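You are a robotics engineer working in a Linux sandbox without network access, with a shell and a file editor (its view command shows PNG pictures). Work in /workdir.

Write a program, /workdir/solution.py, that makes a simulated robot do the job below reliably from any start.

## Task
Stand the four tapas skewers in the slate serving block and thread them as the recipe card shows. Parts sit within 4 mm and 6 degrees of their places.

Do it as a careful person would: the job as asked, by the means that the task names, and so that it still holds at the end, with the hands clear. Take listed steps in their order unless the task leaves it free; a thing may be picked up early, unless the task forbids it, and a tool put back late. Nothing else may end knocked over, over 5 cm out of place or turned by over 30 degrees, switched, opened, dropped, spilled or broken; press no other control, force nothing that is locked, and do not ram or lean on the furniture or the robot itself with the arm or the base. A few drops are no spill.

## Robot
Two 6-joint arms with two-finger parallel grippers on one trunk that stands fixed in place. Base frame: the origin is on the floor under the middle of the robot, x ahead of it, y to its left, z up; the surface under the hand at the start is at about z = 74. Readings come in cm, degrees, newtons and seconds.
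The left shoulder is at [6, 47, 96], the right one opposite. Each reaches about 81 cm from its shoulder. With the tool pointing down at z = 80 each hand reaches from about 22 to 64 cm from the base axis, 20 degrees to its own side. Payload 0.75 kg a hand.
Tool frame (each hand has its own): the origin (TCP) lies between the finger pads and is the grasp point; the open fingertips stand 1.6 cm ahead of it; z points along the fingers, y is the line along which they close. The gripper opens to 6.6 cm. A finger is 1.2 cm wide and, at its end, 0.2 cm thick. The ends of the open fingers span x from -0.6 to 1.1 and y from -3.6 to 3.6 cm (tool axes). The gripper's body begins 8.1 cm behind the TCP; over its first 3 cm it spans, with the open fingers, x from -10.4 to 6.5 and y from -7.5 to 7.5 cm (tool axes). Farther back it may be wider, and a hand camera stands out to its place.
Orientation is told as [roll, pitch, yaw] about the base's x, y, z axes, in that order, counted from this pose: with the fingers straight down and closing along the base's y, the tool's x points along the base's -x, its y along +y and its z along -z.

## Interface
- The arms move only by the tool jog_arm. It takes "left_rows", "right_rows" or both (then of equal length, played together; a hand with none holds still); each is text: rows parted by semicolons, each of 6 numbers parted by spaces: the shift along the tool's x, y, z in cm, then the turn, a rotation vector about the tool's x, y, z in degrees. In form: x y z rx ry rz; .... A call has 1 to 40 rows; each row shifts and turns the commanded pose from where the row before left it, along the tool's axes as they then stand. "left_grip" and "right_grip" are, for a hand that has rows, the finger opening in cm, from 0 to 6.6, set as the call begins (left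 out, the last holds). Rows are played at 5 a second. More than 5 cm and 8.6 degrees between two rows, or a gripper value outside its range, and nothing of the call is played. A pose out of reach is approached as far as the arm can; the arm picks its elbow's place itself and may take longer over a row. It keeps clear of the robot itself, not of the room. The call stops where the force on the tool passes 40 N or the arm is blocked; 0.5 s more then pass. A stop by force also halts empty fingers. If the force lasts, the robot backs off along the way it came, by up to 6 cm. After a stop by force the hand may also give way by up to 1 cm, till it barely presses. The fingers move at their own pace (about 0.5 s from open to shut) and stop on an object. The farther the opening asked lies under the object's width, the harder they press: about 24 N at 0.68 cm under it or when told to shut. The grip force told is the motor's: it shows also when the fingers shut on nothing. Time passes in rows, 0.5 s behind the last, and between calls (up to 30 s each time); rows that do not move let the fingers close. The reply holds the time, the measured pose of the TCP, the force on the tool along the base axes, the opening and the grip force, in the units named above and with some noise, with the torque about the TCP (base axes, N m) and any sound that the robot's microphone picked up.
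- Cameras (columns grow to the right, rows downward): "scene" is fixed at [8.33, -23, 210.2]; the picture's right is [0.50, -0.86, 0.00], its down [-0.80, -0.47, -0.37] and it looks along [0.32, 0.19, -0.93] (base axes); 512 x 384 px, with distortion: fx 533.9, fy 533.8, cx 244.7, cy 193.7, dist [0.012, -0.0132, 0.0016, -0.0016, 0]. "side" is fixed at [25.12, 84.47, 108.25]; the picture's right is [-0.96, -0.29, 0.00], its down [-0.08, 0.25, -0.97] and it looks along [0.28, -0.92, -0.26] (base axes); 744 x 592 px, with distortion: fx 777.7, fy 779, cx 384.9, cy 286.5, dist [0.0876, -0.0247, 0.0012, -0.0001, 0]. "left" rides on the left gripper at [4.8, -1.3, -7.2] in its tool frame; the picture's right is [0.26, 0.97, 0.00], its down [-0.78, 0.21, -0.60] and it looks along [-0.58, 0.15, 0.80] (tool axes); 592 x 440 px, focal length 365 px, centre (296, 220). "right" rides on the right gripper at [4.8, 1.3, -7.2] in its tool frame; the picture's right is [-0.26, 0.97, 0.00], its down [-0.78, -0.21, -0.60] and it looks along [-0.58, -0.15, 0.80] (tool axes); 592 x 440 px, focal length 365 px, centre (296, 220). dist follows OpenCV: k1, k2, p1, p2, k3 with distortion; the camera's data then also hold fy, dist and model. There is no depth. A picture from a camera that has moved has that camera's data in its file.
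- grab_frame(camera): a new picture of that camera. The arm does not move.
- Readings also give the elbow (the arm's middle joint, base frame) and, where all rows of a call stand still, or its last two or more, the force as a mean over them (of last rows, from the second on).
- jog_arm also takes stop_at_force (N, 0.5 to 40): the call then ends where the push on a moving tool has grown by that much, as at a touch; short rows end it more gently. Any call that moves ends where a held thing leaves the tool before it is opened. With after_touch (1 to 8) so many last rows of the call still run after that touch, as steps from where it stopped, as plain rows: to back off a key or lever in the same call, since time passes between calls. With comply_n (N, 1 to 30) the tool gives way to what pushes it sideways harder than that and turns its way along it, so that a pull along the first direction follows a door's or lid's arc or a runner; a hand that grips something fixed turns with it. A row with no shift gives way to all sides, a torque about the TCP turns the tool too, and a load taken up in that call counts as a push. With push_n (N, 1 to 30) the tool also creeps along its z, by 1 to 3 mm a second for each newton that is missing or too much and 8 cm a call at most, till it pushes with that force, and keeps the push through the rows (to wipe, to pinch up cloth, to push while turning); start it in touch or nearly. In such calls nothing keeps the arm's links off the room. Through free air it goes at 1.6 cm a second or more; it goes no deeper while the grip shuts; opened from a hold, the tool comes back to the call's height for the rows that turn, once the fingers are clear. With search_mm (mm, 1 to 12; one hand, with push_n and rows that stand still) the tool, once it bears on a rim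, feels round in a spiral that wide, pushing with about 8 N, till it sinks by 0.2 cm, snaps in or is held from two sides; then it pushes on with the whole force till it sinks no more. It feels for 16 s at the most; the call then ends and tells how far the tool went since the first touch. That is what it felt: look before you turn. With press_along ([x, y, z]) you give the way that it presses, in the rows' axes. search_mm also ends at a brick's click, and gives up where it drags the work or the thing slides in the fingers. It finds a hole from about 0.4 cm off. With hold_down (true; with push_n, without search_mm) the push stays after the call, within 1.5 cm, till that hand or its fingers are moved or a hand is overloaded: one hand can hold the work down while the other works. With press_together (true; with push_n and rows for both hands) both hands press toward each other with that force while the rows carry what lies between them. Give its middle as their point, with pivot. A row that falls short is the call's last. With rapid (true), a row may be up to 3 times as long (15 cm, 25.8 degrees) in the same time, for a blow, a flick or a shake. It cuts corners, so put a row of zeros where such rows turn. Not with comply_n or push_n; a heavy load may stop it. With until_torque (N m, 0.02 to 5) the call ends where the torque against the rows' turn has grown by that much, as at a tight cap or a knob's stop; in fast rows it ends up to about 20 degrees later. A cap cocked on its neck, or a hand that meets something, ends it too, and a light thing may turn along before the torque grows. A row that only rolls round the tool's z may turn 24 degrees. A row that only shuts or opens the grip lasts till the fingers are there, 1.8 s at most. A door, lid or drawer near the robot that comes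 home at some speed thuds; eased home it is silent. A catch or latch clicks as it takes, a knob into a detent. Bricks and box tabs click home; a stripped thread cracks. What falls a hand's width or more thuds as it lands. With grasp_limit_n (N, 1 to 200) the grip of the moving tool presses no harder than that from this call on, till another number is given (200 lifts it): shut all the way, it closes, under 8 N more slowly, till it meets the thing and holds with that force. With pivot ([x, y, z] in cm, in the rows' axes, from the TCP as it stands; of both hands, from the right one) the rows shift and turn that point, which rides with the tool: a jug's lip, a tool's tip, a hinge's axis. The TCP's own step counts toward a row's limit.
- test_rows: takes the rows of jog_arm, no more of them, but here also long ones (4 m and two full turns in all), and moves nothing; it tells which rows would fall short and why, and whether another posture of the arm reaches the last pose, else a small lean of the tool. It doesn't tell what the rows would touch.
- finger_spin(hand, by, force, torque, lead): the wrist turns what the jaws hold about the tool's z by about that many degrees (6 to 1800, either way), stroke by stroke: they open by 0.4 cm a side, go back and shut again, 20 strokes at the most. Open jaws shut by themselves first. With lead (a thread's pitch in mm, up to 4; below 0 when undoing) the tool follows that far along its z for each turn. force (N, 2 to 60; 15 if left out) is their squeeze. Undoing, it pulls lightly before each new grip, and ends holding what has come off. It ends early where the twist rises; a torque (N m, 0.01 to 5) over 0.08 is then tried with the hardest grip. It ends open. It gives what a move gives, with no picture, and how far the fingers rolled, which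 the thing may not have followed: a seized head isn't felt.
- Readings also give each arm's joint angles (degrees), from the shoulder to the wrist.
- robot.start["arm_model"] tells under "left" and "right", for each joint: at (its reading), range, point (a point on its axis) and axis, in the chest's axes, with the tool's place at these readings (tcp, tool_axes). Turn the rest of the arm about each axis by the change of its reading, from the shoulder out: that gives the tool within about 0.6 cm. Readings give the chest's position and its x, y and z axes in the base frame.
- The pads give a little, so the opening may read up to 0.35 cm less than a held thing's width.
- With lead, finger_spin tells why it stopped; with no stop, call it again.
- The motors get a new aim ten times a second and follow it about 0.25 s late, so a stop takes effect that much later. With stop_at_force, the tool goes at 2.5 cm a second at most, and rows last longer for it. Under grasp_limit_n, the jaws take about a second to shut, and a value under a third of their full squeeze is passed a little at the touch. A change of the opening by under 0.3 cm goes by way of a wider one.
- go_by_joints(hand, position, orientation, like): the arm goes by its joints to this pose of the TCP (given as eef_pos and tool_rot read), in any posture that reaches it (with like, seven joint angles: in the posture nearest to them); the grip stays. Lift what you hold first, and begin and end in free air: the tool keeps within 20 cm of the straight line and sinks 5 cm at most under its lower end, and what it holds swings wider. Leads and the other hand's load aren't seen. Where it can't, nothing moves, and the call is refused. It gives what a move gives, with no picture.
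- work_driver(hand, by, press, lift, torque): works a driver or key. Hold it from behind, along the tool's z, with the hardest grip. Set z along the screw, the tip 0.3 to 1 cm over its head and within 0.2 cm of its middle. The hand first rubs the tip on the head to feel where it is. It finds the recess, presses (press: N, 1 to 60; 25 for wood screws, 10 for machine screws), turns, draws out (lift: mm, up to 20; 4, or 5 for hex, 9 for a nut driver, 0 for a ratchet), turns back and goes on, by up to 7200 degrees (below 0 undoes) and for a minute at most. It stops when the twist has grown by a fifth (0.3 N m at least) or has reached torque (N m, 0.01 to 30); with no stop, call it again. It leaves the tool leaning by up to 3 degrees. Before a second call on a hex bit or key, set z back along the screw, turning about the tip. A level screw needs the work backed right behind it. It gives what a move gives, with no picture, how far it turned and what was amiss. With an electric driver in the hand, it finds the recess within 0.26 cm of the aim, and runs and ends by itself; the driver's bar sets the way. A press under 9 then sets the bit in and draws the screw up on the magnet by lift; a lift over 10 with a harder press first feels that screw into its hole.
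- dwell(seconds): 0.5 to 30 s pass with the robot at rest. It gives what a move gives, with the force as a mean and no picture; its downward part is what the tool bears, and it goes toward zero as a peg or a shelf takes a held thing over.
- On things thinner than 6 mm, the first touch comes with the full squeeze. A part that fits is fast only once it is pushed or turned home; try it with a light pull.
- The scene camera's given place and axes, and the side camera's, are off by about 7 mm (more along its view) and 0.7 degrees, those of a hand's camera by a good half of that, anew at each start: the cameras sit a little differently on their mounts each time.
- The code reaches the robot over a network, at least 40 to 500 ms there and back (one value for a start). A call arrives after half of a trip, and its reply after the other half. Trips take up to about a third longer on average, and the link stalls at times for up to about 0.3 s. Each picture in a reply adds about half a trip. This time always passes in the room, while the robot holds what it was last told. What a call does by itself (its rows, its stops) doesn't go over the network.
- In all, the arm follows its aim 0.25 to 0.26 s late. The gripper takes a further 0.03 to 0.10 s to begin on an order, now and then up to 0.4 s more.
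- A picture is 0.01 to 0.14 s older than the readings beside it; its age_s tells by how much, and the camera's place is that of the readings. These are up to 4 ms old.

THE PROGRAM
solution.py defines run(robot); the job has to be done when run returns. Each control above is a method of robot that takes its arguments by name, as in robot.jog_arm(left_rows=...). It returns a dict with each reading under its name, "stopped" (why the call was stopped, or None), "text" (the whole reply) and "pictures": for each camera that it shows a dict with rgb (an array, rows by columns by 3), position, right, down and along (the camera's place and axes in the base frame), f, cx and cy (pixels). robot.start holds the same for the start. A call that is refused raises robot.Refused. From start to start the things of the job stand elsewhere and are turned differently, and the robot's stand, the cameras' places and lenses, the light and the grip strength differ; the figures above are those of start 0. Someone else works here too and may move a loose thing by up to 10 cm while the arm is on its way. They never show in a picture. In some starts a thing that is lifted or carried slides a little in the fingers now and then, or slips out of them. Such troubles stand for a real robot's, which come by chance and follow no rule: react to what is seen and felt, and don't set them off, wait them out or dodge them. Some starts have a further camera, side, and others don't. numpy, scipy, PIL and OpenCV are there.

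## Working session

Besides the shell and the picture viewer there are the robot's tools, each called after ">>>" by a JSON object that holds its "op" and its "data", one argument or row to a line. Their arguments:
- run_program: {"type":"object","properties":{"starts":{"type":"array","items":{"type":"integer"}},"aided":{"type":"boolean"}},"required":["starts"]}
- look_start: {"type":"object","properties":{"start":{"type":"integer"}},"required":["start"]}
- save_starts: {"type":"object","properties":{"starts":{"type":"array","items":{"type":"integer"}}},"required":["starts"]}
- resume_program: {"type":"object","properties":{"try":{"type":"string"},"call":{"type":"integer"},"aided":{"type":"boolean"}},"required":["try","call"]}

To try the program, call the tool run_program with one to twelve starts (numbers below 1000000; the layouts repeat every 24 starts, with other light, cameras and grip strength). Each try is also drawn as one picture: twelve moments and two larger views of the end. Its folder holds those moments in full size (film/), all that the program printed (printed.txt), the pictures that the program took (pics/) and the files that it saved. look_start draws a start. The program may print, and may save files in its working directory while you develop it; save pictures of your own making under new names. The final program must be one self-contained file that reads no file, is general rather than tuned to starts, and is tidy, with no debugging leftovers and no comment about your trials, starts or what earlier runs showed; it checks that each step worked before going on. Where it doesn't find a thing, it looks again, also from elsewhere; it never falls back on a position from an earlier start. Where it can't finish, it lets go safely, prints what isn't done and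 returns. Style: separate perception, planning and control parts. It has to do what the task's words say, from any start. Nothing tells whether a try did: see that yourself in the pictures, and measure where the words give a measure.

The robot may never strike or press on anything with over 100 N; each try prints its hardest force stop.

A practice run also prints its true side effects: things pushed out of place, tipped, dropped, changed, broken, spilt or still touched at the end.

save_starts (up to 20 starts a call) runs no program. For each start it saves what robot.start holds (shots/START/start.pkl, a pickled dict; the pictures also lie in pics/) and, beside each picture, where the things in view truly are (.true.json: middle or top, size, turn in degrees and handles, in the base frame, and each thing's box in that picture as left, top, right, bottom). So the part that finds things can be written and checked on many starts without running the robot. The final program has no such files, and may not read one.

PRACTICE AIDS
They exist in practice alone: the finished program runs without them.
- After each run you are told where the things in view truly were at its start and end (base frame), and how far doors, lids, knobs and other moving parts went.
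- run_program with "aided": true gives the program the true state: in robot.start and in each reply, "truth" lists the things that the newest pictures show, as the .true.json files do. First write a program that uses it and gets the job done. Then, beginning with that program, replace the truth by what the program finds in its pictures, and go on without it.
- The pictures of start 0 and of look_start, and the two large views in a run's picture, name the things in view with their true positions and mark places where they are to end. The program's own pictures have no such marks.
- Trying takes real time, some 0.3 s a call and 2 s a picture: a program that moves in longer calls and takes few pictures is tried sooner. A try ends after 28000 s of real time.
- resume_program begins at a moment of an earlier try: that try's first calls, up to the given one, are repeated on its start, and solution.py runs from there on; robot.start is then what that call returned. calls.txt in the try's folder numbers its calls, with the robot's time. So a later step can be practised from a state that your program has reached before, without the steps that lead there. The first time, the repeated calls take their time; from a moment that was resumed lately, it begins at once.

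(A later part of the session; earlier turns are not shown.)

```bash
cd /workdir; cat src/38_finding.py src/39_table.py
```

```text
# =============================================================================
# Perception: finding things on the table
# =============================================================================

CELL = 0.5
GRID = np.stack(np.meshgrid(np.arange(16.0, 92.0, CELL), np.arange(-76.0, 70.0, CELL), [0.0], indexing="ij"), -1)[:, :, 0]
WORKTOP = (GRID[..., 0] > 17.2) & (GRID[..., 0] < 82.0) & (GRID[..., 1] > -72.0) & (GRID[..., 1] < 60.0)
HANDLE_EDGES = 1.0
CERTAIN, SURE, LIKELY, SLAB_EDGES = 0.85, 0.78, 0.55, 0.55


def mosaic(views, heights, measure, bodies=()):
    """Maps of the table at given heights: the mean of some measures over the views that show a cell."""
    points = (GRID + np.multiply.outer(heights, UP)).reshape(-1, 3)
    total, maps = np.zeros(len(points)), 0.0
    for view in views:
        seen = view.shows(points, bodies, 0.3)
        sight = place(view.pose) - points[seen]
        weight = sight[:, 2] ** 2 / np.sum(sight * sight, 1)
        values = np.array(measure(view, view.project(points[seen])))
        maps = maps + np.zeros((len(values), len(points)))
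        total[seen] += weight
        maps[:, seen] += weight * values
    return (maps / (total + 0.1)).reshape((-1,) + GRID.shape[:2]).astype(np.float32)


def colours(*names):
    def measure(view, pixels):
        tone = view.tone(pixels)
        return [likeness(tone, name) for name in names]
    return measure


def dark_spots(view, pixels):
    """A measure that shows pale things on a pale board by their bore or their shade."""
    light, strength = tones(view.rgb)[..., 0], []
    for width in (3.0, 8.0):
        smooth = cv2.GaussianBlur(light, (0, 0), width)
        xx, xy, yy = (cv2.Sobel(smooth, -1, 2 - k, k, scale=0.25) for k in range(3))
        strength.append(width**2 * (0.5 * (xx + yy) - np.hypot(0.5 * (xx - yy), xy)))
    return [np.clip(view.sample(pixels, cv2.dilate(np.max(strength, 0), np.ones((7, 7)))) / 0.1, 0.0, 1.0)]


def peaks(merit, count, apart):
    """The highest spots of a map, or of a stack of maps, some way apart: layer, place and merit of each."""
    merit, found = merit.reshape((-1,) + GRID.shape[:2]).copy(), []
    for _ in range(count):
        layer, row, column = np.unravel_index(merit.argmax(), merit.shape)
        found.append((layer, GRID[row, column], merit.max()))
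        merit[:, np.linalg.norm(GRID - GRID[row, column], axis=-1) < apart] = -1.0
    return found


def slab_guesses(views, name, count, bodies=()):
    """The likeliest poses of a flat-topped thing, or of the card by its foot."""
    half = SHAPES[name].half
    height, middle = half[2], np.zeros(3)
    yaws = np.radians(np.arange(0.0, 180.0, 4.0))
    if name == "card":
        height, middle, half, yaws = 0.0, np.array([2.0, 0.0, 0.0]), np.array([2.0, half[1]]), yaws / 2 - np.pi / 4
    colour, wood = mosaic(views, TABLE + height, colours(name, "wood"), bodies)
    steps = np.arange(-50, 51) * CELL
    offsets = np.stack(np.meshgrid(steps, steps, [0.0], indexing="ij"), -1)[:, :, 0]
    merits = []
    for yaw in yaws:
        local = offsets @ about(2, yaw) - middle
        beyond = (np.abs(local[..., :2]) - half[:2]).max(-1)
        inside, around = beyond < -0.3, (beyond > 0.3) & (beyond < 2.5) & ((name != "card") | (local[..., 0] < 0))
        inside, around = np.float32(inside / inside.sum()), np.float32(around / around.sum())
        standing_out = cv2.filter2D(colour, -1, inside - around, borderType=cv2.BORDER_CONSTANT)
        on_wood = cv2.filter2D(wood, -1, around, borderType=cv2.BORDER_CONSTANT)
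        merits.append(standing_out * np.minimum(1.0, 0.1 + 1.5 * on_wood))
    return [frame(spot + TABLE * UP, about(2, yaws[layer])) for layer, spot, _ in peaks(np.array(merits), count, 10.0)]


def bodies_of(things):
    return [body for thing in things for body in thing.bodies()]


def near(thing, spot, distance):
    """Whether a thing is within a distance of a spot, seen from above."""
    return np.linalg.norm((place(thing.pose) - spot)[:2]) < distance


def best_views(views, thing, bodies, count=4):
    """The views that show most of a thing and from nearest, taken from places apart."""
    points = carry(thing.pose, thing.shape.skin[::len(thing.shape.skin) // 24 + 1])
    merits = np.array([view.shows(points, bodies, -0.2).mean() for view in views])
    merits = (merits > 0.15) * merits**2 * [min(view.scale(points.mean(0)), 25.0) for view in views]
    sights, chosen = unit([place(view.pose) - points.mean(0) for view in views]), []
    while len(chosen) < count and merits.max() > 0.0:
        chosen.append(merits.argmax())
        merits *= np.minimum(1.0, 0.4 + 1.5 * np.linalg.norm(sights - sights[chosen[-1]], axis=1))
        merits[chosen] = 0.0
    return [views[index] for index in chosen]


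def covered(spots, things, names, margin):
    """Whether spots lie within a margin of things of some kinds, seen from above; all behind the card counts."""
    within = np.zeros(spots.shape[:-1], bool)
    for thing in (thing for thing in things if thing.name in names):
        x, y, _ = np.moveaxis((spots - place(thing.pose)) * [1.0, 1.0, 0.0], -1, 0)
        if thing.name in SLABS:
            x, y, _ = np.moveaxis(carry(inverse(thing.pose), spots), -1, 0)
        along = x > -margin if thing.name == "card" else np.abs(x) < thing.shape.half[0] + margin
        within |= along & (np.abs(y) < thing.shape.half[1] + margin)
    return within


def support(spots, slabs):
    """The height of what lies under spots."""
    return TABLE + np.max([SHAPES[name].half[2] * covered(spots, slabs, (name,), 0.0)
                           for name in ("block", "rack", "board")], 0)


def above_ground(points, slabs):
    """How far points are from the table and from what stands on it; negative inside."""
    return np.min([points[..., 2] - TABLE] + [slab.shape.parts[0].distance(carry(inverse(slab.pose), points))
                                             for slab in slabs], 0)


def postures(name):
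    """The ways in which a piece can come to rest: on an end, on its side or leaning."""
    standing = about(2, np.radians(np.arange(0.0, 90.0, 15.0 if name == "manchego" else 90.0)))
    lying = about(2, np.radians(np.arange(0.0, 180.0, 15.0))) @ about(1, np.pi / 2)
    return standing, lying, about(2, np.radians(np.arange(0.0, 360.0, 30.0))) @ about(1, np.pi / 4)


def bore_shown(piece, views, bodies):
    """From -1 to 1: whether the piece's bore is dark in the views that should show it."""
    evidence = 0.0
    for view in views:
        sight = place(inverse(piece.pose) @ view.pose)
        end = np.sign(sight[2]) * piece.shape.half[2]
        points = carry(piece.pose, np.concatenate([ring(0.12, end, 4), ring(0.62, end, 8)]))
        if abs(unit(sight)[2]) > 0.4 and view.shows(points, bodies).all():
            light = view.tone(view.project(points))[:, 0]
            evidence += np.clip((np.median(light[4:]) - light[:4].mean()) / 0.15 - 1.0, -1.0, 1.0)
    return evidence / max(len(views), 1)


Find = namedtuple("Find", "merit thing")


def merit_of(find):
    return find.merit


def judge(name, found, views, bodies, slabs, known=False):
    """How credible a fit is, by its edges, its colour and its bore, and by whether it rests on something.

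    Glare or deep shade may hide the colour of a thing that is already known to be there.
    """
    thing = Thing(name, found.pose)
    afloat = above_ground(carry(found.pose, thing.shape.points), slabs).min()
    merit = found.edges + (0.12 * bore_shown(thing, views, bodies) if name in PIECES else 0.0)
    if name == "skewer":
        merit = min(merit, HANDLE_EDGES * np.mean([agreement(Thing("handle", thing.pose), view, bodies) for view in views]))
    merit *= min(1.0, 0.7 * known + found.colour / 0.25) * np.exp(-excess(abs(afloat) - 0.35, 0.5))
    thing.pose = shifted(thing.pose, -afloat * UP)
    return Find(0.0 if covered(place(found.pose)[None], slabs, ("card",), 0.5)[0] else merit, thing)


def identify(name, spot, views, things, known=False):
    """The best find of a piece that lies near a spot, in whichever posture."""
    slabs = [thing for thing in things if thing.name in SLABS]
    piece = Thing(name, frame(spot + (support(spot[None], slabs)[0] + 1.0 - spot[2]) * UP))
    views = best_views(views, piece, bodies_of(things), 5)
    if len(views) < 2 - known:
        return Find(0.0, piece)
    bodies = bodies_of([thing for thing in things if near(thing, spot, thing.shape.extent + 5.0)])
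    first = fit(piece, views, leeway(0.0, 30.0, 1.0, 0.5), 1.5, bodies, reaches=(0.4, 0.25))
    best = judge(name, first, views, bodies, slabs, known)
    for rotations, tilt in zip(postures(name), (2.0, 10.0, 15.0)):
        trials = [fit(Thing(name, frame(place(first.pose), rotation)), views, leeway(tilt, 10.0, 0.5, 0.5), 0.0,
                      bodies, reaches=(0.4, 0.25, 0.14, 0.08)) for rotation in rotations]
        best = max([best] + [judge(name, trial, views, bodies, slabs, known) for trial in trials], key=merit_of)
        if best.merit > SURE or max(trial.edges * min(1.0, trial.colour / 0.25) for trial in trials) < 0.25:
            break
    return best


def piece_spots(views, things, name):
    """Spots where a piece of a kind may lie, the likeliest first."""
    slabs = [thing for thing in things if thing.name in SLABS]
    heights, bodies = support(GRID, slabs), bodies_of(things)
    colour = mosaic(views, heights + 1.3, colours(name), bodies)[0]
    maps = [cv2.GaussianBlur(colour, (0, 0), 1.2) - cv2.GaussianBlur(colour, (0, 0), 5.0)]
    if name == "onion":
        pale = covered(GRID, slabs, ("card",), 3.0) | covered(GRID, slabs, ("board",), 1.0)
        dark = cv2.GaussianBlur(mosaic(views, heights + 1.8, dark_spots, bodies)[0], (0, 0), 0.7)
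        maps = [maps[0] * ~pale, 0.6 * dark * cv2.dilate(colour, np.ones((3, 3)))]
    ground = WORKTOP & ~covered(GRID, slabs, ("card", "rack"), 0.3) & ~covered(GRID, things, PIECES + ("skewer",), 0.5)
    found = [peak for merit in maps for peak in peaks(merit * ground, 16, 2.0)]
    return [spot for _, spot, merit in sorted(found, key=lambda peak: -peak[2]) if merit > 0.08]


def distinct(finds, missing, least):
    """The best finds that have a least merit, no two at one place and no more of a kind than are missing."""
    things = []
    for merit, thing in sorted(finds, key=merit_of, reverse=True):
        if (merit > least and sum(other.name == thing.name for other in things) < missing[thing.name]
                and not any(near(other, place(thing.pose), 1.5) for other in things)):
            things.append(thing)
    return things


def find_pieces(views, things, missing):
    """Pieces that are not among the known things; missing tells how many of each kind."""
    finds = []
    for name in sorted((name for name in PIECES if missing[name] > 0), key=lambda name: name == "onion"):
        for spot in piece_spots(views, things + distinct(finds, missing, SURE), name):
            sure = distinct(finds, missing, SURE)
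            if sum(piece.name == name for piece in sure) >= missing[name]:
                break
            if not any(near(piece, spot, 1.5) for piece in sure):
                finds.append(identify(name, spot, views, things + sure))
    return distinct([find for find in finds if not any(
        near(thing, place(find.thing.pose), 1.2) for thing in things if thing.name in PIECES)], missing, LIKELY)


def share_in_sight(thing, views):
    points = carry(thing.pose, thing.shape.skin)
    return np.any([view.shows(points) for view in views], 0).mean()


def fit_slab(slab, views, bodies):
    return fit(slab, best_views(views, slab, bodies, 6), leeway(0.0, 4.0, 1.5, 0.0), 2.0, bodies,
               reaches=(1.0, 0.5, 0.25, 0.1))


def thin_lines(view, bodies):
    """Two maps of a picture: where no known body is in sight, and where something a few pixels wide is."""
    pixels = np.moveaxis(np.mgrid[:view.size[1]:4, :view.size[0]:4][::-1], 0, -1) + 1.5
    rays = np.concatenate([(pixels - view.centre) / view.focal, np.ones(pixels.shape[:2] + (1,))], -1)
    clear = view.shows(carry(view.pose, 90.0 * rays.reshape(-1, 3)), bodies, 0.3).reshape(rays.shape[:2])
    clear = cv2.resize(np.float32(clear), tuple(view.size))
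    ground = cv2.medianBlur(view.rgb, 11).astype(np.float32)
    strength = np.linalg.norm((view.rgb - ground) @ OPPONENTS, axis=-1) / (0.5 * ground.max(-1) + 15.0)
    strength = cv2.dilate(cv2.GaussianBlur(strength, (0, 0), 1.0), np.ones((5, 5)))
    return np.dstack([clear, clear * np.clip(strength / 0.25 - 0.2, 0.0, 1.0)])


def shaft_guesses(views, things, count):
    """The middles and directions of the likeliest shafts anywhere on the table, at whichever slant."""
    spacing = np.array([0.6, CELL, CELL])
    heights = TABLE + 0.7 + spacing[0] * np.arange(22)
    ground = WORKTOP & ~covered(GRID, things, ("card",), 0.0)
    points, votes = GRID[ground] + np.multiply.outer(heights, UP)[:, None], 0.0
    bodies = bodies_of([thing for thing in things if thing.name == "card" or thing.name not in SLABS])
    for view in views:
        pixels = view.project(points)
        weights = view.within(pixels) * np.minimum(1.0, (30.0 / np.linalg.norm(points - place(view.pose), axis=-1)) ** 3)
        votes = votes + view.sample(pixels, thin_lines(view, bodies)) * weights[..., None]
    volume = np.zeros((len(heights),) + ground.shape)
    volume[:, ground] = votes[..., 1] / (votes[..., 0] + 1.2)
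    cells = np.column_stack(np.unravel_index(np.argsort(-volume, axis=None)[:6000], volume.shape))
    middles = GRID[cells[:, 1], cells[:, 2]] + np.multiply.outer(heights[cells[:, 0]], UP)
    ways = np.concatenate([ring(np.cos(rise), np.sin(rise), int(60 * np.cos(rise)) + 1)
                           for rise in np.radians(np.arange(0.0, 91.0, 6.0))])
    merits = np.zeros((len(ways), len(cells)), np.float32)
    for number, way in enumerate(ways):
        line = cells[:, None] + np.round(np.outer(np.linspace(-3.5, 3.5, 11), np.roll(way, 1) / spacing)).astype(int)
        values = volume.ravel()[np.ravel_multi_index(tuple(line.T), volume.shape, mode="clip")] * (line.T[0] >= 0)
        merits[number] = values.mean(0) - 0.5 * values.std(0)
    guesses = []
    while len(guesses) < count and merits.max() > 0.15:
        way, cell = np.unravel_index(merits.argmax(), merits.shape)
        guesses.append((middles[cell], ways[way]))
        offsets = middles - middles[cell]
        taken = (np.linalg.norm(np.cross(offsets, ways[way]), axis=1) < 1.1) & (np.abs(offsets @ ways[way]) < 4.0)
        merits[:, taken] = 0.0
    return guesses


def skewer_along(middle, way, views, things):
    """The best find of a skewer whose shaft runs through a point, in a direction or against it."""
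    slabs, bodies = [thing for thing in things if thing.name in SLABS], bodies_of(things)
    finds = []
    for pointing, height in itertools.product((way, UP if way[2] > 0.9 else -way), np.arange(2.8, 7.0, 0.8)):
        skewer = Thing("skewer", frame(middle, turn_between(UP, pointing)) @ frame(-height * UP))
        chosen = best_views(views, skewer, bodies)
        if len(chosen) > 1:
            found = fit(skewer, chosen, leeway(4.0, 4.0, 0.4, 0.4), 0.4, bodies, pivot=frame(middle),
                        reaches=(0.4, 0.25, 0.14, 0.08))
            finds.append(judge("skewer", found, chosen, bodies, slabs))
    return max(finds, key=merit_of, default=Find(0.0, None))


def find_skewers(views, things, missing):
    """Skewers that are not among the known things: in the rack, or else wherever they have fallen."""
    rack, finds = next(thing for thing in things if thing.name == "rack"), []
    for along in RACK_HOLES if missing["skewer"] else ():
        skewer = Thing("skewer", rack.pose @ frame((along, 0.0, COLLAR_IN_RACK)))
        if not any(thing.name == "skewer" and near(thing, place(skewer.pose), 1.5) for thing in things):
            finds.append(fit_seated(skewer, best_views(views, skewer, bodies_of(things)), bodies_of(things)))
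    racked = distinct(finds, missing, LIKELY)
    if len(racked) < missing["skewer"]:
        for middle, way in shaft_guesses(views, things + racked, 14):
            if len(distinct(finds, missing, SURE)) < missing["skewer"]:
                finds.append(skewer_along(middle, way, views, things + racked))
    return distinct(finds, missing, LIKELY)


# =============================================================================
# Perception: keeping track of everything on the table
# =============================================================================

class Table:
    """What is known of the slabs, of the loose things and of the stack in each of the block's holes."""

    def __init__(self, slabs):
        self.slabs, self.unsure = slabs, set(slabs)
        self.block, self.rack, self.card = (next(slab for slab in slabs if slab.name == name)
                                            for name in ("block", "rack", "card"))
        self.loose, self.held = [], None
        self.stacks = [[] for _ in BLOCK_HOLES]

    def things(self, but=()):
        return [thing for thing in self.slabs + self.loose + sum(self.stacks, []) if thing not in but]

    def around(self, thing):
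        """The bodies that may hide a thing."""
        reach = 12.0 + thing.shape.extent * (thing.name in SLABS)
        return bodies_of([other for other in self.things(but=[thing])
                          if near(other, place(thing.pose), other.shape.extent + reach)])

    def missing(self):
        """How many things of each kind are not accounted for."""
        known = self.things(but=self.unsure) + [self.held] * (self.held is not None)
        return (Counter(sum(RECIPE, ())) + Counter(slab.name for slab in self.slabs)
                - Counter(thing.name for thing in known))

    def open_holes(self):
        """The holes that still lack the lowest unfinished layer."""
        layer = min(len(stack) for stack in self.stacks)
        return [hole for hole, stack in enumerate(self.stacks) if len(stack) == layer < len(RECIPE)]

    def next_on(self, hole):
        """The thing that belongs in a hole next, posed as it will sit there."""
        names = [layer[hole] for layer in RECIPE[:len(self.stacks[hole]) + 1]]
        halves = [COLLAR_TOP] + [SHAPES[name].half[2] for name in names[1:]]
        height = COLLAR_IN_BLOCK + sum(halves[:-1]) + sum(halves[1:])
        return Thing(names[-1], self.block.pose @ frame((BLOCK_HOLES[hole], 0.0, height)))

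    def foreseen(self, layers, but=None):
        """The table as it will be with so many layers done and one thing out of the way."""
        later = copy.copy(self)
        done = sum(RECIPE[:layers], ())
        later.loose = [thing for thing in self.loose if thing.name not in done and thing is not but]
        later.stacks = [[thing for thing in stack if thing is not but] for stack in self.stacks]
        for hole, stack in enumerate(later.stacks):
            while len(stack) < layers:
                stack.append(later.next_on(hole))
        return later

    def take(self, thing):
        for group in [self.loose] + self.stacks:
            if thing in group:
                group.remove(thing)
        self.held = thing

    def put(self, pose, hole):
        self.held.pose, self.held.put_aside = pose, hole is None
        (self.loose if hole is None else self.stacks[hole]).append(self.held)
        self.held = None

    def update(self, views):
        """Checks the known things that the views show, and searches the views for the missing ones."""
        for slab in self.slabs:
            self.locate(slab, views)
        self.loose = [thing for thing in self.loose if self.confirm(thing, views, self.follow) is not False]
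        if self.block not in self.unsure:
            self.check_stacks(views)
        self.loose += find_skewers(views, self.things(), self.missing())
        self.loose += find_pieces(views, self.things(), self.missing())

    def locate(self, slab, views):
        """Fits a slab to the views where it was, or else wherever it has got to."""
        if share_in_sight(slab, views) < 0.5 and slab not in self.unsure:
            return
        others = [other for other in self.slabs if other is not slab and other not in self.unsure]
        best = fit_slab(slab, views, bodies_of(others))
        if best.edges < SLAB_EDGES:
            guesses = [Thing(slab.name, pose) for pose in slab_guesses(views, slab.name, 4, bodies_of(others))]
            fits = [fit_slab(guess, views, bodies_of(others)) for guess in guesses if share_in_sight(guess, views) > 0.6
                    and not any(near(other, place(guess.pose), 5.0) for other in others)]
            best = max([best] + fits, key=lambda found: found.edges)
        if best.edges < SLAB_EDGES:
            self.unsure.add(slab)
            return
        self.unsure.discard(slab)
        pose = best.pose
        if pose[:3, 0] @ slab.pose[:3, 0] < 0.0:
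            pose = pose @ frame(rotation=about(2, np.pi))
        for thing in sum(self.stacks, []) if slab is self.block else ():
            thing.pose = pose @ inverse(slab.pose) @ thing.pose
        slab.pose = pose

    def confirm(self, thing, views, check):
        """Whether a check finds a thing at its place; None if the views do not show that place well."""
        bodies = self.around(thing)
        views = [view for view in best_views(views, thing, bodies) if view.scale(place(thing.pose)) > 7.0
                 and len(outline(thing.shape, thing.pose, view, bodies).points) > 15]
        if len(views) < 2:
            return None
        found = check(thing, views, bodies)
        if found.merit > LIKELY:
            thing.pose = found.thing.pose
        return bool(found.merit > LIKELY)

    def follow(self, thing, views, bodies):
        if thing.name in PIECES:
            return identify(thing.name, place(thing.pose), views, self.things(but=[thing]), known=True)
        found = fit(thing, views, leeway(3.0, 5.0, 0.5, 0.2), 0.8, bodies)
        if is_lying(thing):
            return judge(thing.name, found, views, bodies, self.slabs)
        return max(fit_seated(thing, views, bodies), fit_seated(Thing(thing.name, found.pose), views, bodies), key=merit_of)

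    def check_stacks(self, views):
        """Takes from each stack what is no longer on top of it, or adds what has fallen into place."""
        for hole, stack in enumerate(self.stacks):
            while stack and self.confirm(stack[-1], views, fit_seated) is False:
                stack.pop()
            while len(stack) < len(RECIPE):
                expected = self.next_on(hole)
                if not self.missing()[expected.name] or not self.confirm(expected, views, fit_seated):
                    break
                stack.append(expected)
            if len(stack) > 1:
                self.confirm(stack[0], views, fit_seated)
```

```bash
cd /workdir; cat src/40_room.py src/42_looks.py src/45_grasps.py
```

```text
# =============================================================================
# Planning: reach, clearance and routes
# =============================================================================

LOWEST_JOINTS = np.radians([-130.0, -55.0, -70.0, -130.0, 10.0, -168.0])
HIGHEST_JOINTS = np.radians([130.0, 69.6, 78.0, 130.0, 122.0, 168.0])
# How readily each joint takes part in a fine move; the fewer joints move, the less their friction spoils it.
MOBILITY = np.array([1.0, 1000.0, 0.04, 0.04, 1.0, 0.0])
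SHOULDER_JOINT = np.eye(6)[1]
LONGEST_SPAN = 60.0
AMPLE = 2.5
PALM_POINTS = np.concatenate([body.corners for body in PALM])


def strain(calibration, tools):
    """A cost for each tool pose that grows toward the limits of the arm, and is infinite beyond them."""
    joints, span = calibration.joints_for(tools), calibration.span(tools)
    _, shoulder, _, forearm, pitch, roll = np.moveaxis(np.degrees(joints), -1, 0)
    cost = (excess(span - 56.0, 3.0) + excess(shoulder - 63.0, 4.0) + excess(32.0 - pitch, 12.0)
            + excess(pitch - 108.0, 10.0) + (forearm / 70.0) ** 2 + (roll / 170.0) ** 2)
    within = np.all((joints > LOWEST_JOINTS) & (joints < HIGHEST_JOINTS), -1) & (span < LONGEST_SPAN)
    return np.where(within, cost, np.inf)


def hand_distance(points, openings):
    """The distance of points, given in the tool's frame, from the hand."""
    folded = points.copy()
    folded[:, 1] = np.abs(folded[:, 1]) - openings / 2
    return np.min([body.distance(folded) for body in FINGER_BODIES] + [body.distance(points) - 0.1 for body in PALM], 0)


class Room:
    """What a hand has to keep clear of: some things, and all that is below a floor."""

    def __init__(self, things, floor=TABLE):
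        self.floor = floor
        self.skin = np.concatenate([carry(thing.pose, thing.shape.skin) for thing in things])
        self.tree = KDTree(self.skin)
        self.slabs = [(thing.shape.parts[0], inverse(thing.pose)) for thing in things if thing.name in SLABS]
        self.slabs.append((PEDESTAL, np.eye(4)))

    def above_slabs(self, points):
        return np.min([points[..., 2] - self.floor] + [body.distance(carry(back, points.reshape(-1, 3))).reshape(
            points.shape[:-1]) for body, back in self.slabs], 0)

    def clearance(self, hand, tools, opening, load=None):
        """The gap, up to an ample one, that each tool pose leaves; the load is a thing posed in the tool's frame."""
        openings = np.broadcast_to(opening, len(tools))
        finger = FINGER + np.multiply.outer(openings / 2, [0.0, 1.0, 0.0])[:, None]
        fingers = np.concatenate([finger, finger * [1.0, -1.0, 1.0]], 1)
        tips = np.where(fingers[..., 2] > 0.0, 4.0, 1.0)
        gaps = np.minimum((self.above_slabs(carry(tools, fingers)) * tips).min(1),
                          self.above_slabs(carry(tools, PALM_POINTS)).min(1) - 0.1)
        for first in range(0, len(tools), 100):
            batch = slice(first, first + 100)
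            gaps[batch] = np.minimum(gaps[batch], self.skin_gaps(hand, tools[batch], openings[batch]))
        if load is not None:
            beads = carry(tools @ load.pose, load.shape.beads[:, :3])
            near = self.tree.query(beads, distance_upper_bound=6.0)[0]
            gaps = np.minimum(gaps, (np.minimum(near, self.above_slabs(beads)) - load.shape.beads[:, 3]).min(1))
        return np.minimum(gaps, AMPLE)

    def skin_gaps(self, hand, tools, openings):
        gaps = np.full(len(tools), AMPLE)
        wrists = place(tools) - HAND_LENGTH * tools[:, :3, 2]
        middles = 0.5 * (wrists + place(tools))
        skin = self.skin[np.all((self.skin > middles.min(0) - 16.0) & (self.skin < middles.max(0) + 16.0), 1)]
        which, point = np.nonzero(np.sum(skin * skin, 1) - 2 * middles @ skin.T < 16.0**2 - np.sum(middles**2, 1)[:, None])
        local = np.einsum("ni,nij->nj", skin[point] - place(tools)[which], axes(tools)[which])
        near = (local[:, 2] < 1.7 + AMPLE) & ((local[:, 2] < -6.8 + AMPLE) | (np.abs(local[:, 0]) < 2.7 + AMPLE))
        np.minimum.at(gaps, which[near], hand_distance(local[near], openings[which[near]]))
        tall = self.skin[self.skin[:, 2] > TABLE + 8.0][::3]
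        if len(tall):
            forearms = linkage(hand, backward(hand, tools))[0] - wrists
            offsets = tall - wrists[:, None]
            along = np.clip(np.einsum("mni,mi->mn", offsets, forearms) / FOREARM**2, 0.0, 1.0)
            gaps = np.minimum(gaps, np.linalg.norm(offsets - along[..., None] * forearms[:, None], axis=2).min(1) - 4.5)
        return gaps


def raised(hand, tool, height):
    """A tool pose lifted to a height, and drawn toward the shoulder as far as that takes."""
    tool = shifted(tool, max(0.0, height - place(tool)[2]) * UP)
    wrist = wrist_offset(hand, tool)
    beyond = np.linalg.norm(wrist[:2]) - np.sqrt((LONGEST_SPAN - 1.5) ** 2 - wrist[2] ** 2)
    return shifted(tool, -max(0.0, beyond) * unit(wrist * [1.0, 1.0, 0.0]))


def straight(calibration, start, end, step):
    """Joint readings along the straight way between two tool poses, about a step apart."""
    distance, angle = gap(start, end)
    count = int(np.ceil(max(distance, 30.0 * angle, 1e-3) / step))
    return calibration.joints_for(between(start, end, np.arange(1, count + 1) / count))


def swing(calibration, start, end, step):
    """Joint readings that change evenly between two tool poses."""
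    first, last = calibration.joints_for(start), calibration.joints_for(end)
    count = int(np.ceil(max(gap(start, end)[0], 30.0 * np.abs(last - first).max(), 1e-3) / step))
    return np.linspace(first, last, count + 1)[1:]


def creeping(calibration, joints, point, target):
    """Joint readings near others that have a point of the tool at a target; the shoulder sees to the height."""
    for _ in range(2):
        probes = carry(calibration.tool(joints + 1e-4 * np.eye(7, 6, -1)), point[None])[:, 0]
        slopes = (probes[1:] - probes[0]) / 1e-4
        weighted = MOBILITY[:, None] * slopes
        joints = joints + weighted @ np.linalg.solve(slopes.T @ weighted, target - probes[0])
    return joints


def sinking(calibration, joints, point, height):
    """Joint readings to which the shoulder alone leads, with a point of the tool at a height."""
    for _ in range(2):
        here, lower = carry(calibration.tool(joints + np.outer([0.0, 1e-4], SHOULDER_JOINT)), point[None])[:, 0, 2]
        joints = joints + SHOULDER_JOINT * 1e-4 * (height - here) / (lower - here)
    return joints


def route(calibration, room, start, goal, opening, load=None):
    """Joint readings on a way to a goal that passes over whatever lies between; None if there is none."""
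    hand, best = calibration.hand, (np.inf, None)
    for height in (0.0, 83.0, 88.0, 93.0, 97.0, 102.0, 108.0):
        over = [raised(hand, tool, height) if place(tool)[2] < height else tool for tool in (start, goal)]
        joints = np.concatenate([straight(calibration, start, over[0], 1.0), swing(calibration, *over, 1.0),
                                 straight(calibration, over[1], goal, 1.0)])
        tools = calibration.tool(joints)
        gaps = room.clearance(hand, tools, opening, load)
        gone = np.linalg.norm(place(tools)[:, None] - [place(start), place(goal)], axis=2)
        lack = np.max(np.minimum(AMPLE - 0.3, np.min(0.8 * gaps[[0, -1]] + 0.1 * gone, 1)) - gaps)
        if np.all((joints > LOWEST_JOINTS - 0.05) & (joints < HIGHEST_JOINTS + 0.05)) and lack < best[0]:
            best = (lack, joints if gaps.min() >= min(0.0, gaps[0] - 0.1) else None)
        if best[0] <= 0.0:
            break
    return best[1]


# =============================================================================
# Planning: where to look from
# =============================================================================

def lookouts(calibration, room, random):
    """Random tool poses high over the table from which the hand's camera looks down."""
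    side = np.sign(SHOULDER[calibration.hand][1])
    joints = np.radians(random.uniform([-35, -25, -55, -45, 45, -160], [70, 55, 45, 45, 115, 160], (9000, 6)))
    tools = calibration.tool(joints * [-side, 1, 1, 1, 1, 1])
    x, y, z = place(tools).T
    tools = tools[(x > 24.0) & (x < 72.0) & (side * y > -14.0) & (side * y < 62.0) & (z > 93.0) & (z < 108.0)
                  & ((tools @ calibration.mount())[:, 2, 2] < -0.62) & (tools[:, 2, 2] < -0.6)]
    tools = tools[np.isfinite(strain(calibration, tools))]
    return tools[room.clearance(calibration.hand, shifted(tools, -2.0 * UP), WIDEST) >= AMPLE]


def prospects(calibration, tools, points, opening=WIDEST, load=None):
    """For each tool pose and point, how well the camera would see it: 0 if not at all, else its pixels to the cm."""
    lens, mount = calibration.lens, calibration.mount()
    local = carry(inverse(tools @ mount), points)
    seen = lens.within(lens.pixels(local), 15.0)
    for body, pose in finger_bodies(np.eye(4), opening) + (load.bodies() if load else []):
        camera = inverse(pose) @ mount
        seen[seen] = ~body.cuts(place(camera), carry(camera, local[seen]), 0.2)
    return seen * lens.focal[0] / np.linalg.norm(local, axis=-1)


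def in_order(calibration, tools, start):
    """Tool poses ordered so that each is near the one before."""
    joints, left, ordered = [calibration.joints_for(tool) for tool in tools], list(range(len(tools))), []
    while left:
        ordered.append(min(left, key=lambda index: np.abs((joints[index] - start) * [2, 2, 2, 1, 1, 1]).max()))
        start = joints[ordered[-1]]
        left.remove(ordered[-1])
    return [tools[index] for index in ordered]


def calibration_poses(calibration, room, block, random, count=8):
    """Tool poses that show the block from postures as unlike each other as can be."""
    tools = lookouts(calibration, room, random)
    seen = prospects(calibration, tools, carry(block.pose, block.shape.skin[::6]))
    merit = np.mean(np.minimum(seen, 11.0), 1)
    tools = tools[merit >= min(0.8 * merit.max(), np.sort(merit)[-5 * count])]
    joints = calibration.joints_for(tools) * [2.0, 2.0, 1.5, 1.5, 1.5, 0.8]
    chosen = [int(np.argmin(np.linalg.norm(joints - joints.mean(0), axis=1)))]
    while len(chosen) < count:
        chosen.append(int(np.linalg.norm(joints[:, None] - joints[chosen], axis=2).min(1).argmax()))
    return list(tools[chosen])


def worth(calibration, tools, points):
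    """From 0 to 1 for each tool pose and point: whether the camera would see it steeply and from near."""
    steep = unit(place(tools @ calibration.mount())[:, None] - points)[..., 2]
    return np.clip(prospects(calibration, tools, points) / 4.0 - 1.5, 0.0, 1.0) * np.clip(4.0 * steep - 2.0, 0.0, 1.0)


def covering_poses(calibrations, room, points, wanted, random):
    """For each hand, tool poses that between them show each point as often as is wanted."""
    options = {hand: lookouts(calibrations[hand], room, random) for hand in HANDS}
    worths = np.concatenate([worth(calibrations[hand], options[hand], points) for hand in HANDS])
    eyes = np.concatenate([place(options[hand] @ calibrations[hand].mount()) for hand in HANDS])
    options, chosen = [(hand, tool) for hand in HANDS for tool in options[hand]], {hand: [] for hand in HANDS}
    while True:
        gains = np.minimum(worths, wanted).sum(1)
        best = gains.argmax()
        if gains[best] < max(0.3, 0.025 * len(points)):
            return chosen
        chosen[options[best][0]].append(options[best][1])
        wanted = np.maximum(wanted - worths[best], 0.0)
        worths[np.linalg.norm(eyes - eyes[best], axis=1) < 8.0] = 0.0


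def vantage(calibration, room, tool, points, opening, load, apart_from, random):
    """A free tool pose near another that shows some points well, and from other sides than some eyes do."""
    offsets = random.uniform([-6.0, -6.0, 0.0], [6.0, 6.0, 7.0], (500, 3)) - 3.0 * tool[:3, 2] * [1.0, 1.0, 0.0]
    turns = random.normal(0.0, 0.16, (500, 3))
    tools = frame(place(tool) + offsets, turn(turns) @ axes(tool))
    merit = (np.minimum(prospects(calibration, tools, points, opening, load), 22.0).mean(1) / 4.0
             - 0.3 * strain(calibration, tools) - 0.08 * np.linalg.norm(offsets, axis=1) - np.linalg.norm(turns, axis=1))
    sights = unit(place(tools @ calibration.mount()) - points.mean(0))
    if len(apart_from):
        parallax = np.linalg.norm(sights[:, None] - unit(np.array(apart_from) - points.mean(0)), axis=2).min(1)
        merit += 6.0 * np.minimum(parallax, 0.45)
    best = np.argsort(-merit)[:min(80, np.isfinite(merit).sum())]
    if len(best):
        best = best[room.clearance(calibration.hand, tools[best], opening, load) > 1.6]
    return tools[best[0]] if len(best) else None


def spots_around(spot, radius):
    spots = GRID[::5, ::5][WORKTOP[::5, ::5]] + (TABLE + 1.0) * UP
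    return spots[np.linalg.norm((spots - spot)[:, :2], axis=1) < radius]


# =============================================================================
# Planning: grasps, and moves of one thing from where it is to where it belongs
# =============================================================================

BACK_OFF, RELEASE = 7.0, 0.9
PAD_MIDDLE, FINGERTIP = 0.3, 1.66
TIGHTEST = 0.05
ANY_TURN, QUARTER_TURNS = np.radians(np.arange(0.0, 360.0, 10.0)), np.radians(np.arange(0.0, 360.0, 90.0))

# A place for a thing: its pose there, the turns about its own axis that will do, how far above the pose
# the straight way in begins and the thing may be let go, what is around, and the block's hole if it is one.
Berth = namedtuple("Berth", "pose turns entry highest_release room hole")
# How to pick: how much wider than the thing the fingers open, how far past its middle they reach,
# the step between the poses that are tried and how far the hand banks, both in degrees.
Style = namedtuple("Style", "cost spare depth step banks")
PICK_STYLES = (Style(0.0, 1.6, 0.8, 5.0, (0.0,)),
               Style(2.0, 0.8, 0.4, 2.5, (-8.0, 0.0, 8.0)),
               Style(5.0, 0.6, 0.15, 1.25, (-15.0, -8.0, 0.0, 8.0, 15.0)))
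Pick = namedtuple("Pick", "cost tool grip opening")
Placing = namedtuple("Placing", "cost pose drop")
Move = namedtuple("Move", "cost thing hand pick berth way")


def backed(tools, distance):
    return tools @ frame(np.multiply.outer(distance, -UP))


def crowding(gaps):
    return np.where(gaps > TIGHTEST, 2.0 * excess(1.3 - gaps, 1.0), np.inf)


def hold_tools(thing, headings, leans, banks, deepest):
    """Tool poses that have a thing between the fingertips, which stay above its underside."""
    half = thing.shape.parts[0].corners.max(0)
    beneath = min(half[0], half[2]) - 0.25 - 0.5 * np.abs(np.sin(leans)) - (half[0] + 0.4) * np.abs(np.sin(banks))
    ahead = np.minimum(np.maximum(beneath / np.cos(leans), 0.35), deepest)
    grasp = np.stack([np.full(len(leans), PAD_MIDDLE), np.zeros(len(leans)), FINGERTIP - ahead], -1)
    tools = frame(place(thing.pose), leaning(headings, leans, banks)) @ frame(-grasp)
    return shifted(tools, np.multiply.outer(np.maximum(ahead * np.cos(leans) - beneath, 0.0), UP))


def picks_in_style(calibration, room, thing, style):
    """The best way to pick a thing up for each way that it can sit in the hand."""
    lying = is_lying(thing)
    square, askew = np.radians(np.arange(0.0, 360.0, 2 * style.step)), [0.0]
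    if thing.name == "manchego" or lying:
        square = own_heading(thing) + QUARTER_TURNS
        askew = np.radians(np.arange(-30.0, 30.1, 1.5 * style.step))
    square, askew, leans, banks = (grid.ravel() for grid in np.meshgrid(
        square, askew, np.radians(np.arange(-55.0, 55.1, style.step)), np.radians(style.banks)))
    tools = hold_tools(thing, square + askew, leans, banks, style.depth)
    grips = inverse(hold_tools(thing, square, leans, 0.0 * banks, style.depth)) @ thing.pose
    half = thing.shape.parts[0].corners.max(0)
    openings = style.spare + 2 * (half.max() if lying else half[0]) + 2.0 * np.abs(np.sin(askew))
    if thing.name == "manchego":
        openings += 2.0 * np.abs(np.sin(banks))
    cost = (style.cost + strain(calibration, tools) + (leans / 0.7) ** 2 + (askew / 0.2) ** 2 + (banks / 0.2) ** 2
            + 0.2 * strain(calibration, backed(tools, BACK_OFF)) + 0.2 * strain(calibration, shifted(tools, 2.0 * UP)))
    for failed in thing.failed_picks:
        cost += 3.0 * (np.sum(axes(tools) * axes(failed), (1, 2)) > 1.0 + 2.0 * np.cos(np.radians(25)))
    if thing.name == "skewer":
        cost[np.abs(grips[:, 1, 2]) > 0.3] = np.inf
    worst = np.zeros(len(cost))
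    for distance in (0.0, 1.0, 2.5, 4.5, BACK_OFF):
        left = np.isfinite(cost + worst)
        if left.any():
            worst[left] = np.maximum(worst[left], crowding(room.clearance(
                calibration.hand, backed(tools[left], distance), openings[left])))
    cost, best = cost + worst, {}
    for index in np.argsort(cost)[:np.isfinite(cost).sum()]:
        best.setdefault(tuple(np.round(grips[index, :3, 2] * 15.0) + 0.0), index)
    return [Pick(cost[index], tools[index], grips[index], openings[index]) for index in best.values()]


def picks(calibration, room, thing):
    """Ways to pick a thing up; the more cramped styles are tried where the others give no good way."""
    found = []
    for style in PICK_STYLES:
        if not any(pick.cost < style.cost + 3.0 for pick in found):
            found += picks_in_style(calibration, room, thing, style)
    return found


def following(tool, before, after):
    """A tool pose, planned for a thing as it seemed to lie before, for where it has been seen since."""
    swing = about(2, off_square(own_heading(after) - own_heading(before)))
    return frame(place(after.pose), swing) @ frame(-place(before.pose)) @ tool


def placings(calibration, name, grips, berth):
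    """The best way to bring a thing into a berth, or None, for each way that it sits in the hand."""
    hand, poses = calibration.hand, berth.pose @ frame(rotation=about(2, berth.turns))
    if name != "skewer":
        poses = np.concatenate([poses, poses @ frame(rotation=about(0, np.pi))])
    owner, poses = np.repeat(np.arange(len(grips)), len(poses)), np.tile(poses, (len(grips), 1, 1))
    tools = poses @ inverse(np.array(grips))[owner]
    sensible = (tools[:, 2, 2] < -np.cos(np.radians(68))) & (np.abs(tools[:, 2, 1]) < 0.35)
    owner, poses, tools = owner[sensible], poses[sensible], tools[sensible]
    opening = RELEASE + 2 * SHAPES[name].parts[0].corners[:, 0].max()
    worst, cost, drops = np.zeros(len(tools)), np.full(len(tools), np.inf), np.zeros(len(tools))
    for height in np.linspace(berth.entry, 0.0, int(berth.entry / 1.1) + 2):
        here = np.where(np.isfinite(worst), strain(calibration, shifted(tools, height * UP)), np.inf)
        left = np.isfinite(here)
        if left.any():
            here[left] += crowding(berth.room.clearance(hand, shifted(tools[left], height * UP), opening))
        worst = np.maximum(worst, here)
        if height <= berth.highest_release:
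            better = worst + 1.2 * height + 1.5 * (height > 0.0) < cost
            cost[better], drops[better] = (worst + 1.2 * height + 1.5 * (height > 0.0))[better], height
    cost += (np.arccos(np.minimum(-tools[:, 2, 2], 1.0)) / 0.7) ** 2
    best = [None] * len(grips)
    for index in np.argsort(cost)[:np.isfinite(cost).sum()]:
        best[owner[index]] = best[owner[index]] or Placing(cost[index], poses[index], drops[index])
    return best


def cost_of(option):
    return option.cost


def cheapest(options):
    return min((option for option in options if option is not None), key=cost_of, default=None)


def pick_options(calibrations, things, thing):
    """By hand, the ways to pick up one of some things."""
    room = Room(things)
    return {hand: picks(calibrations[hand], room, thing) for hand in HANDS if within_reach(hand, thing.pose)}


def within_reach(hand, pose):
    return np.linalg.norm((place(pose) - SHOULDER[hand])[:2]) < LONGEST_SPAN + HAND_LENGTH


def direct_move(calibrations, thing, options, berth):
    """The best move of a thing straight into a berth, by one of its picks; None if there is none."""
    moves = []
    for hand, choices in options.items():
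        if choices and within_reach(hand, berth.pose):
            ways = placings(calibrations[hand], thing.name, [pick.grip for pick in choices], berth)
            moves += [Move(pick.cost + way.cost, thing, hand, pick, berth, way)
                      for pick, way in zip(choices, ways) if way]
    return cheapest(moves)
```

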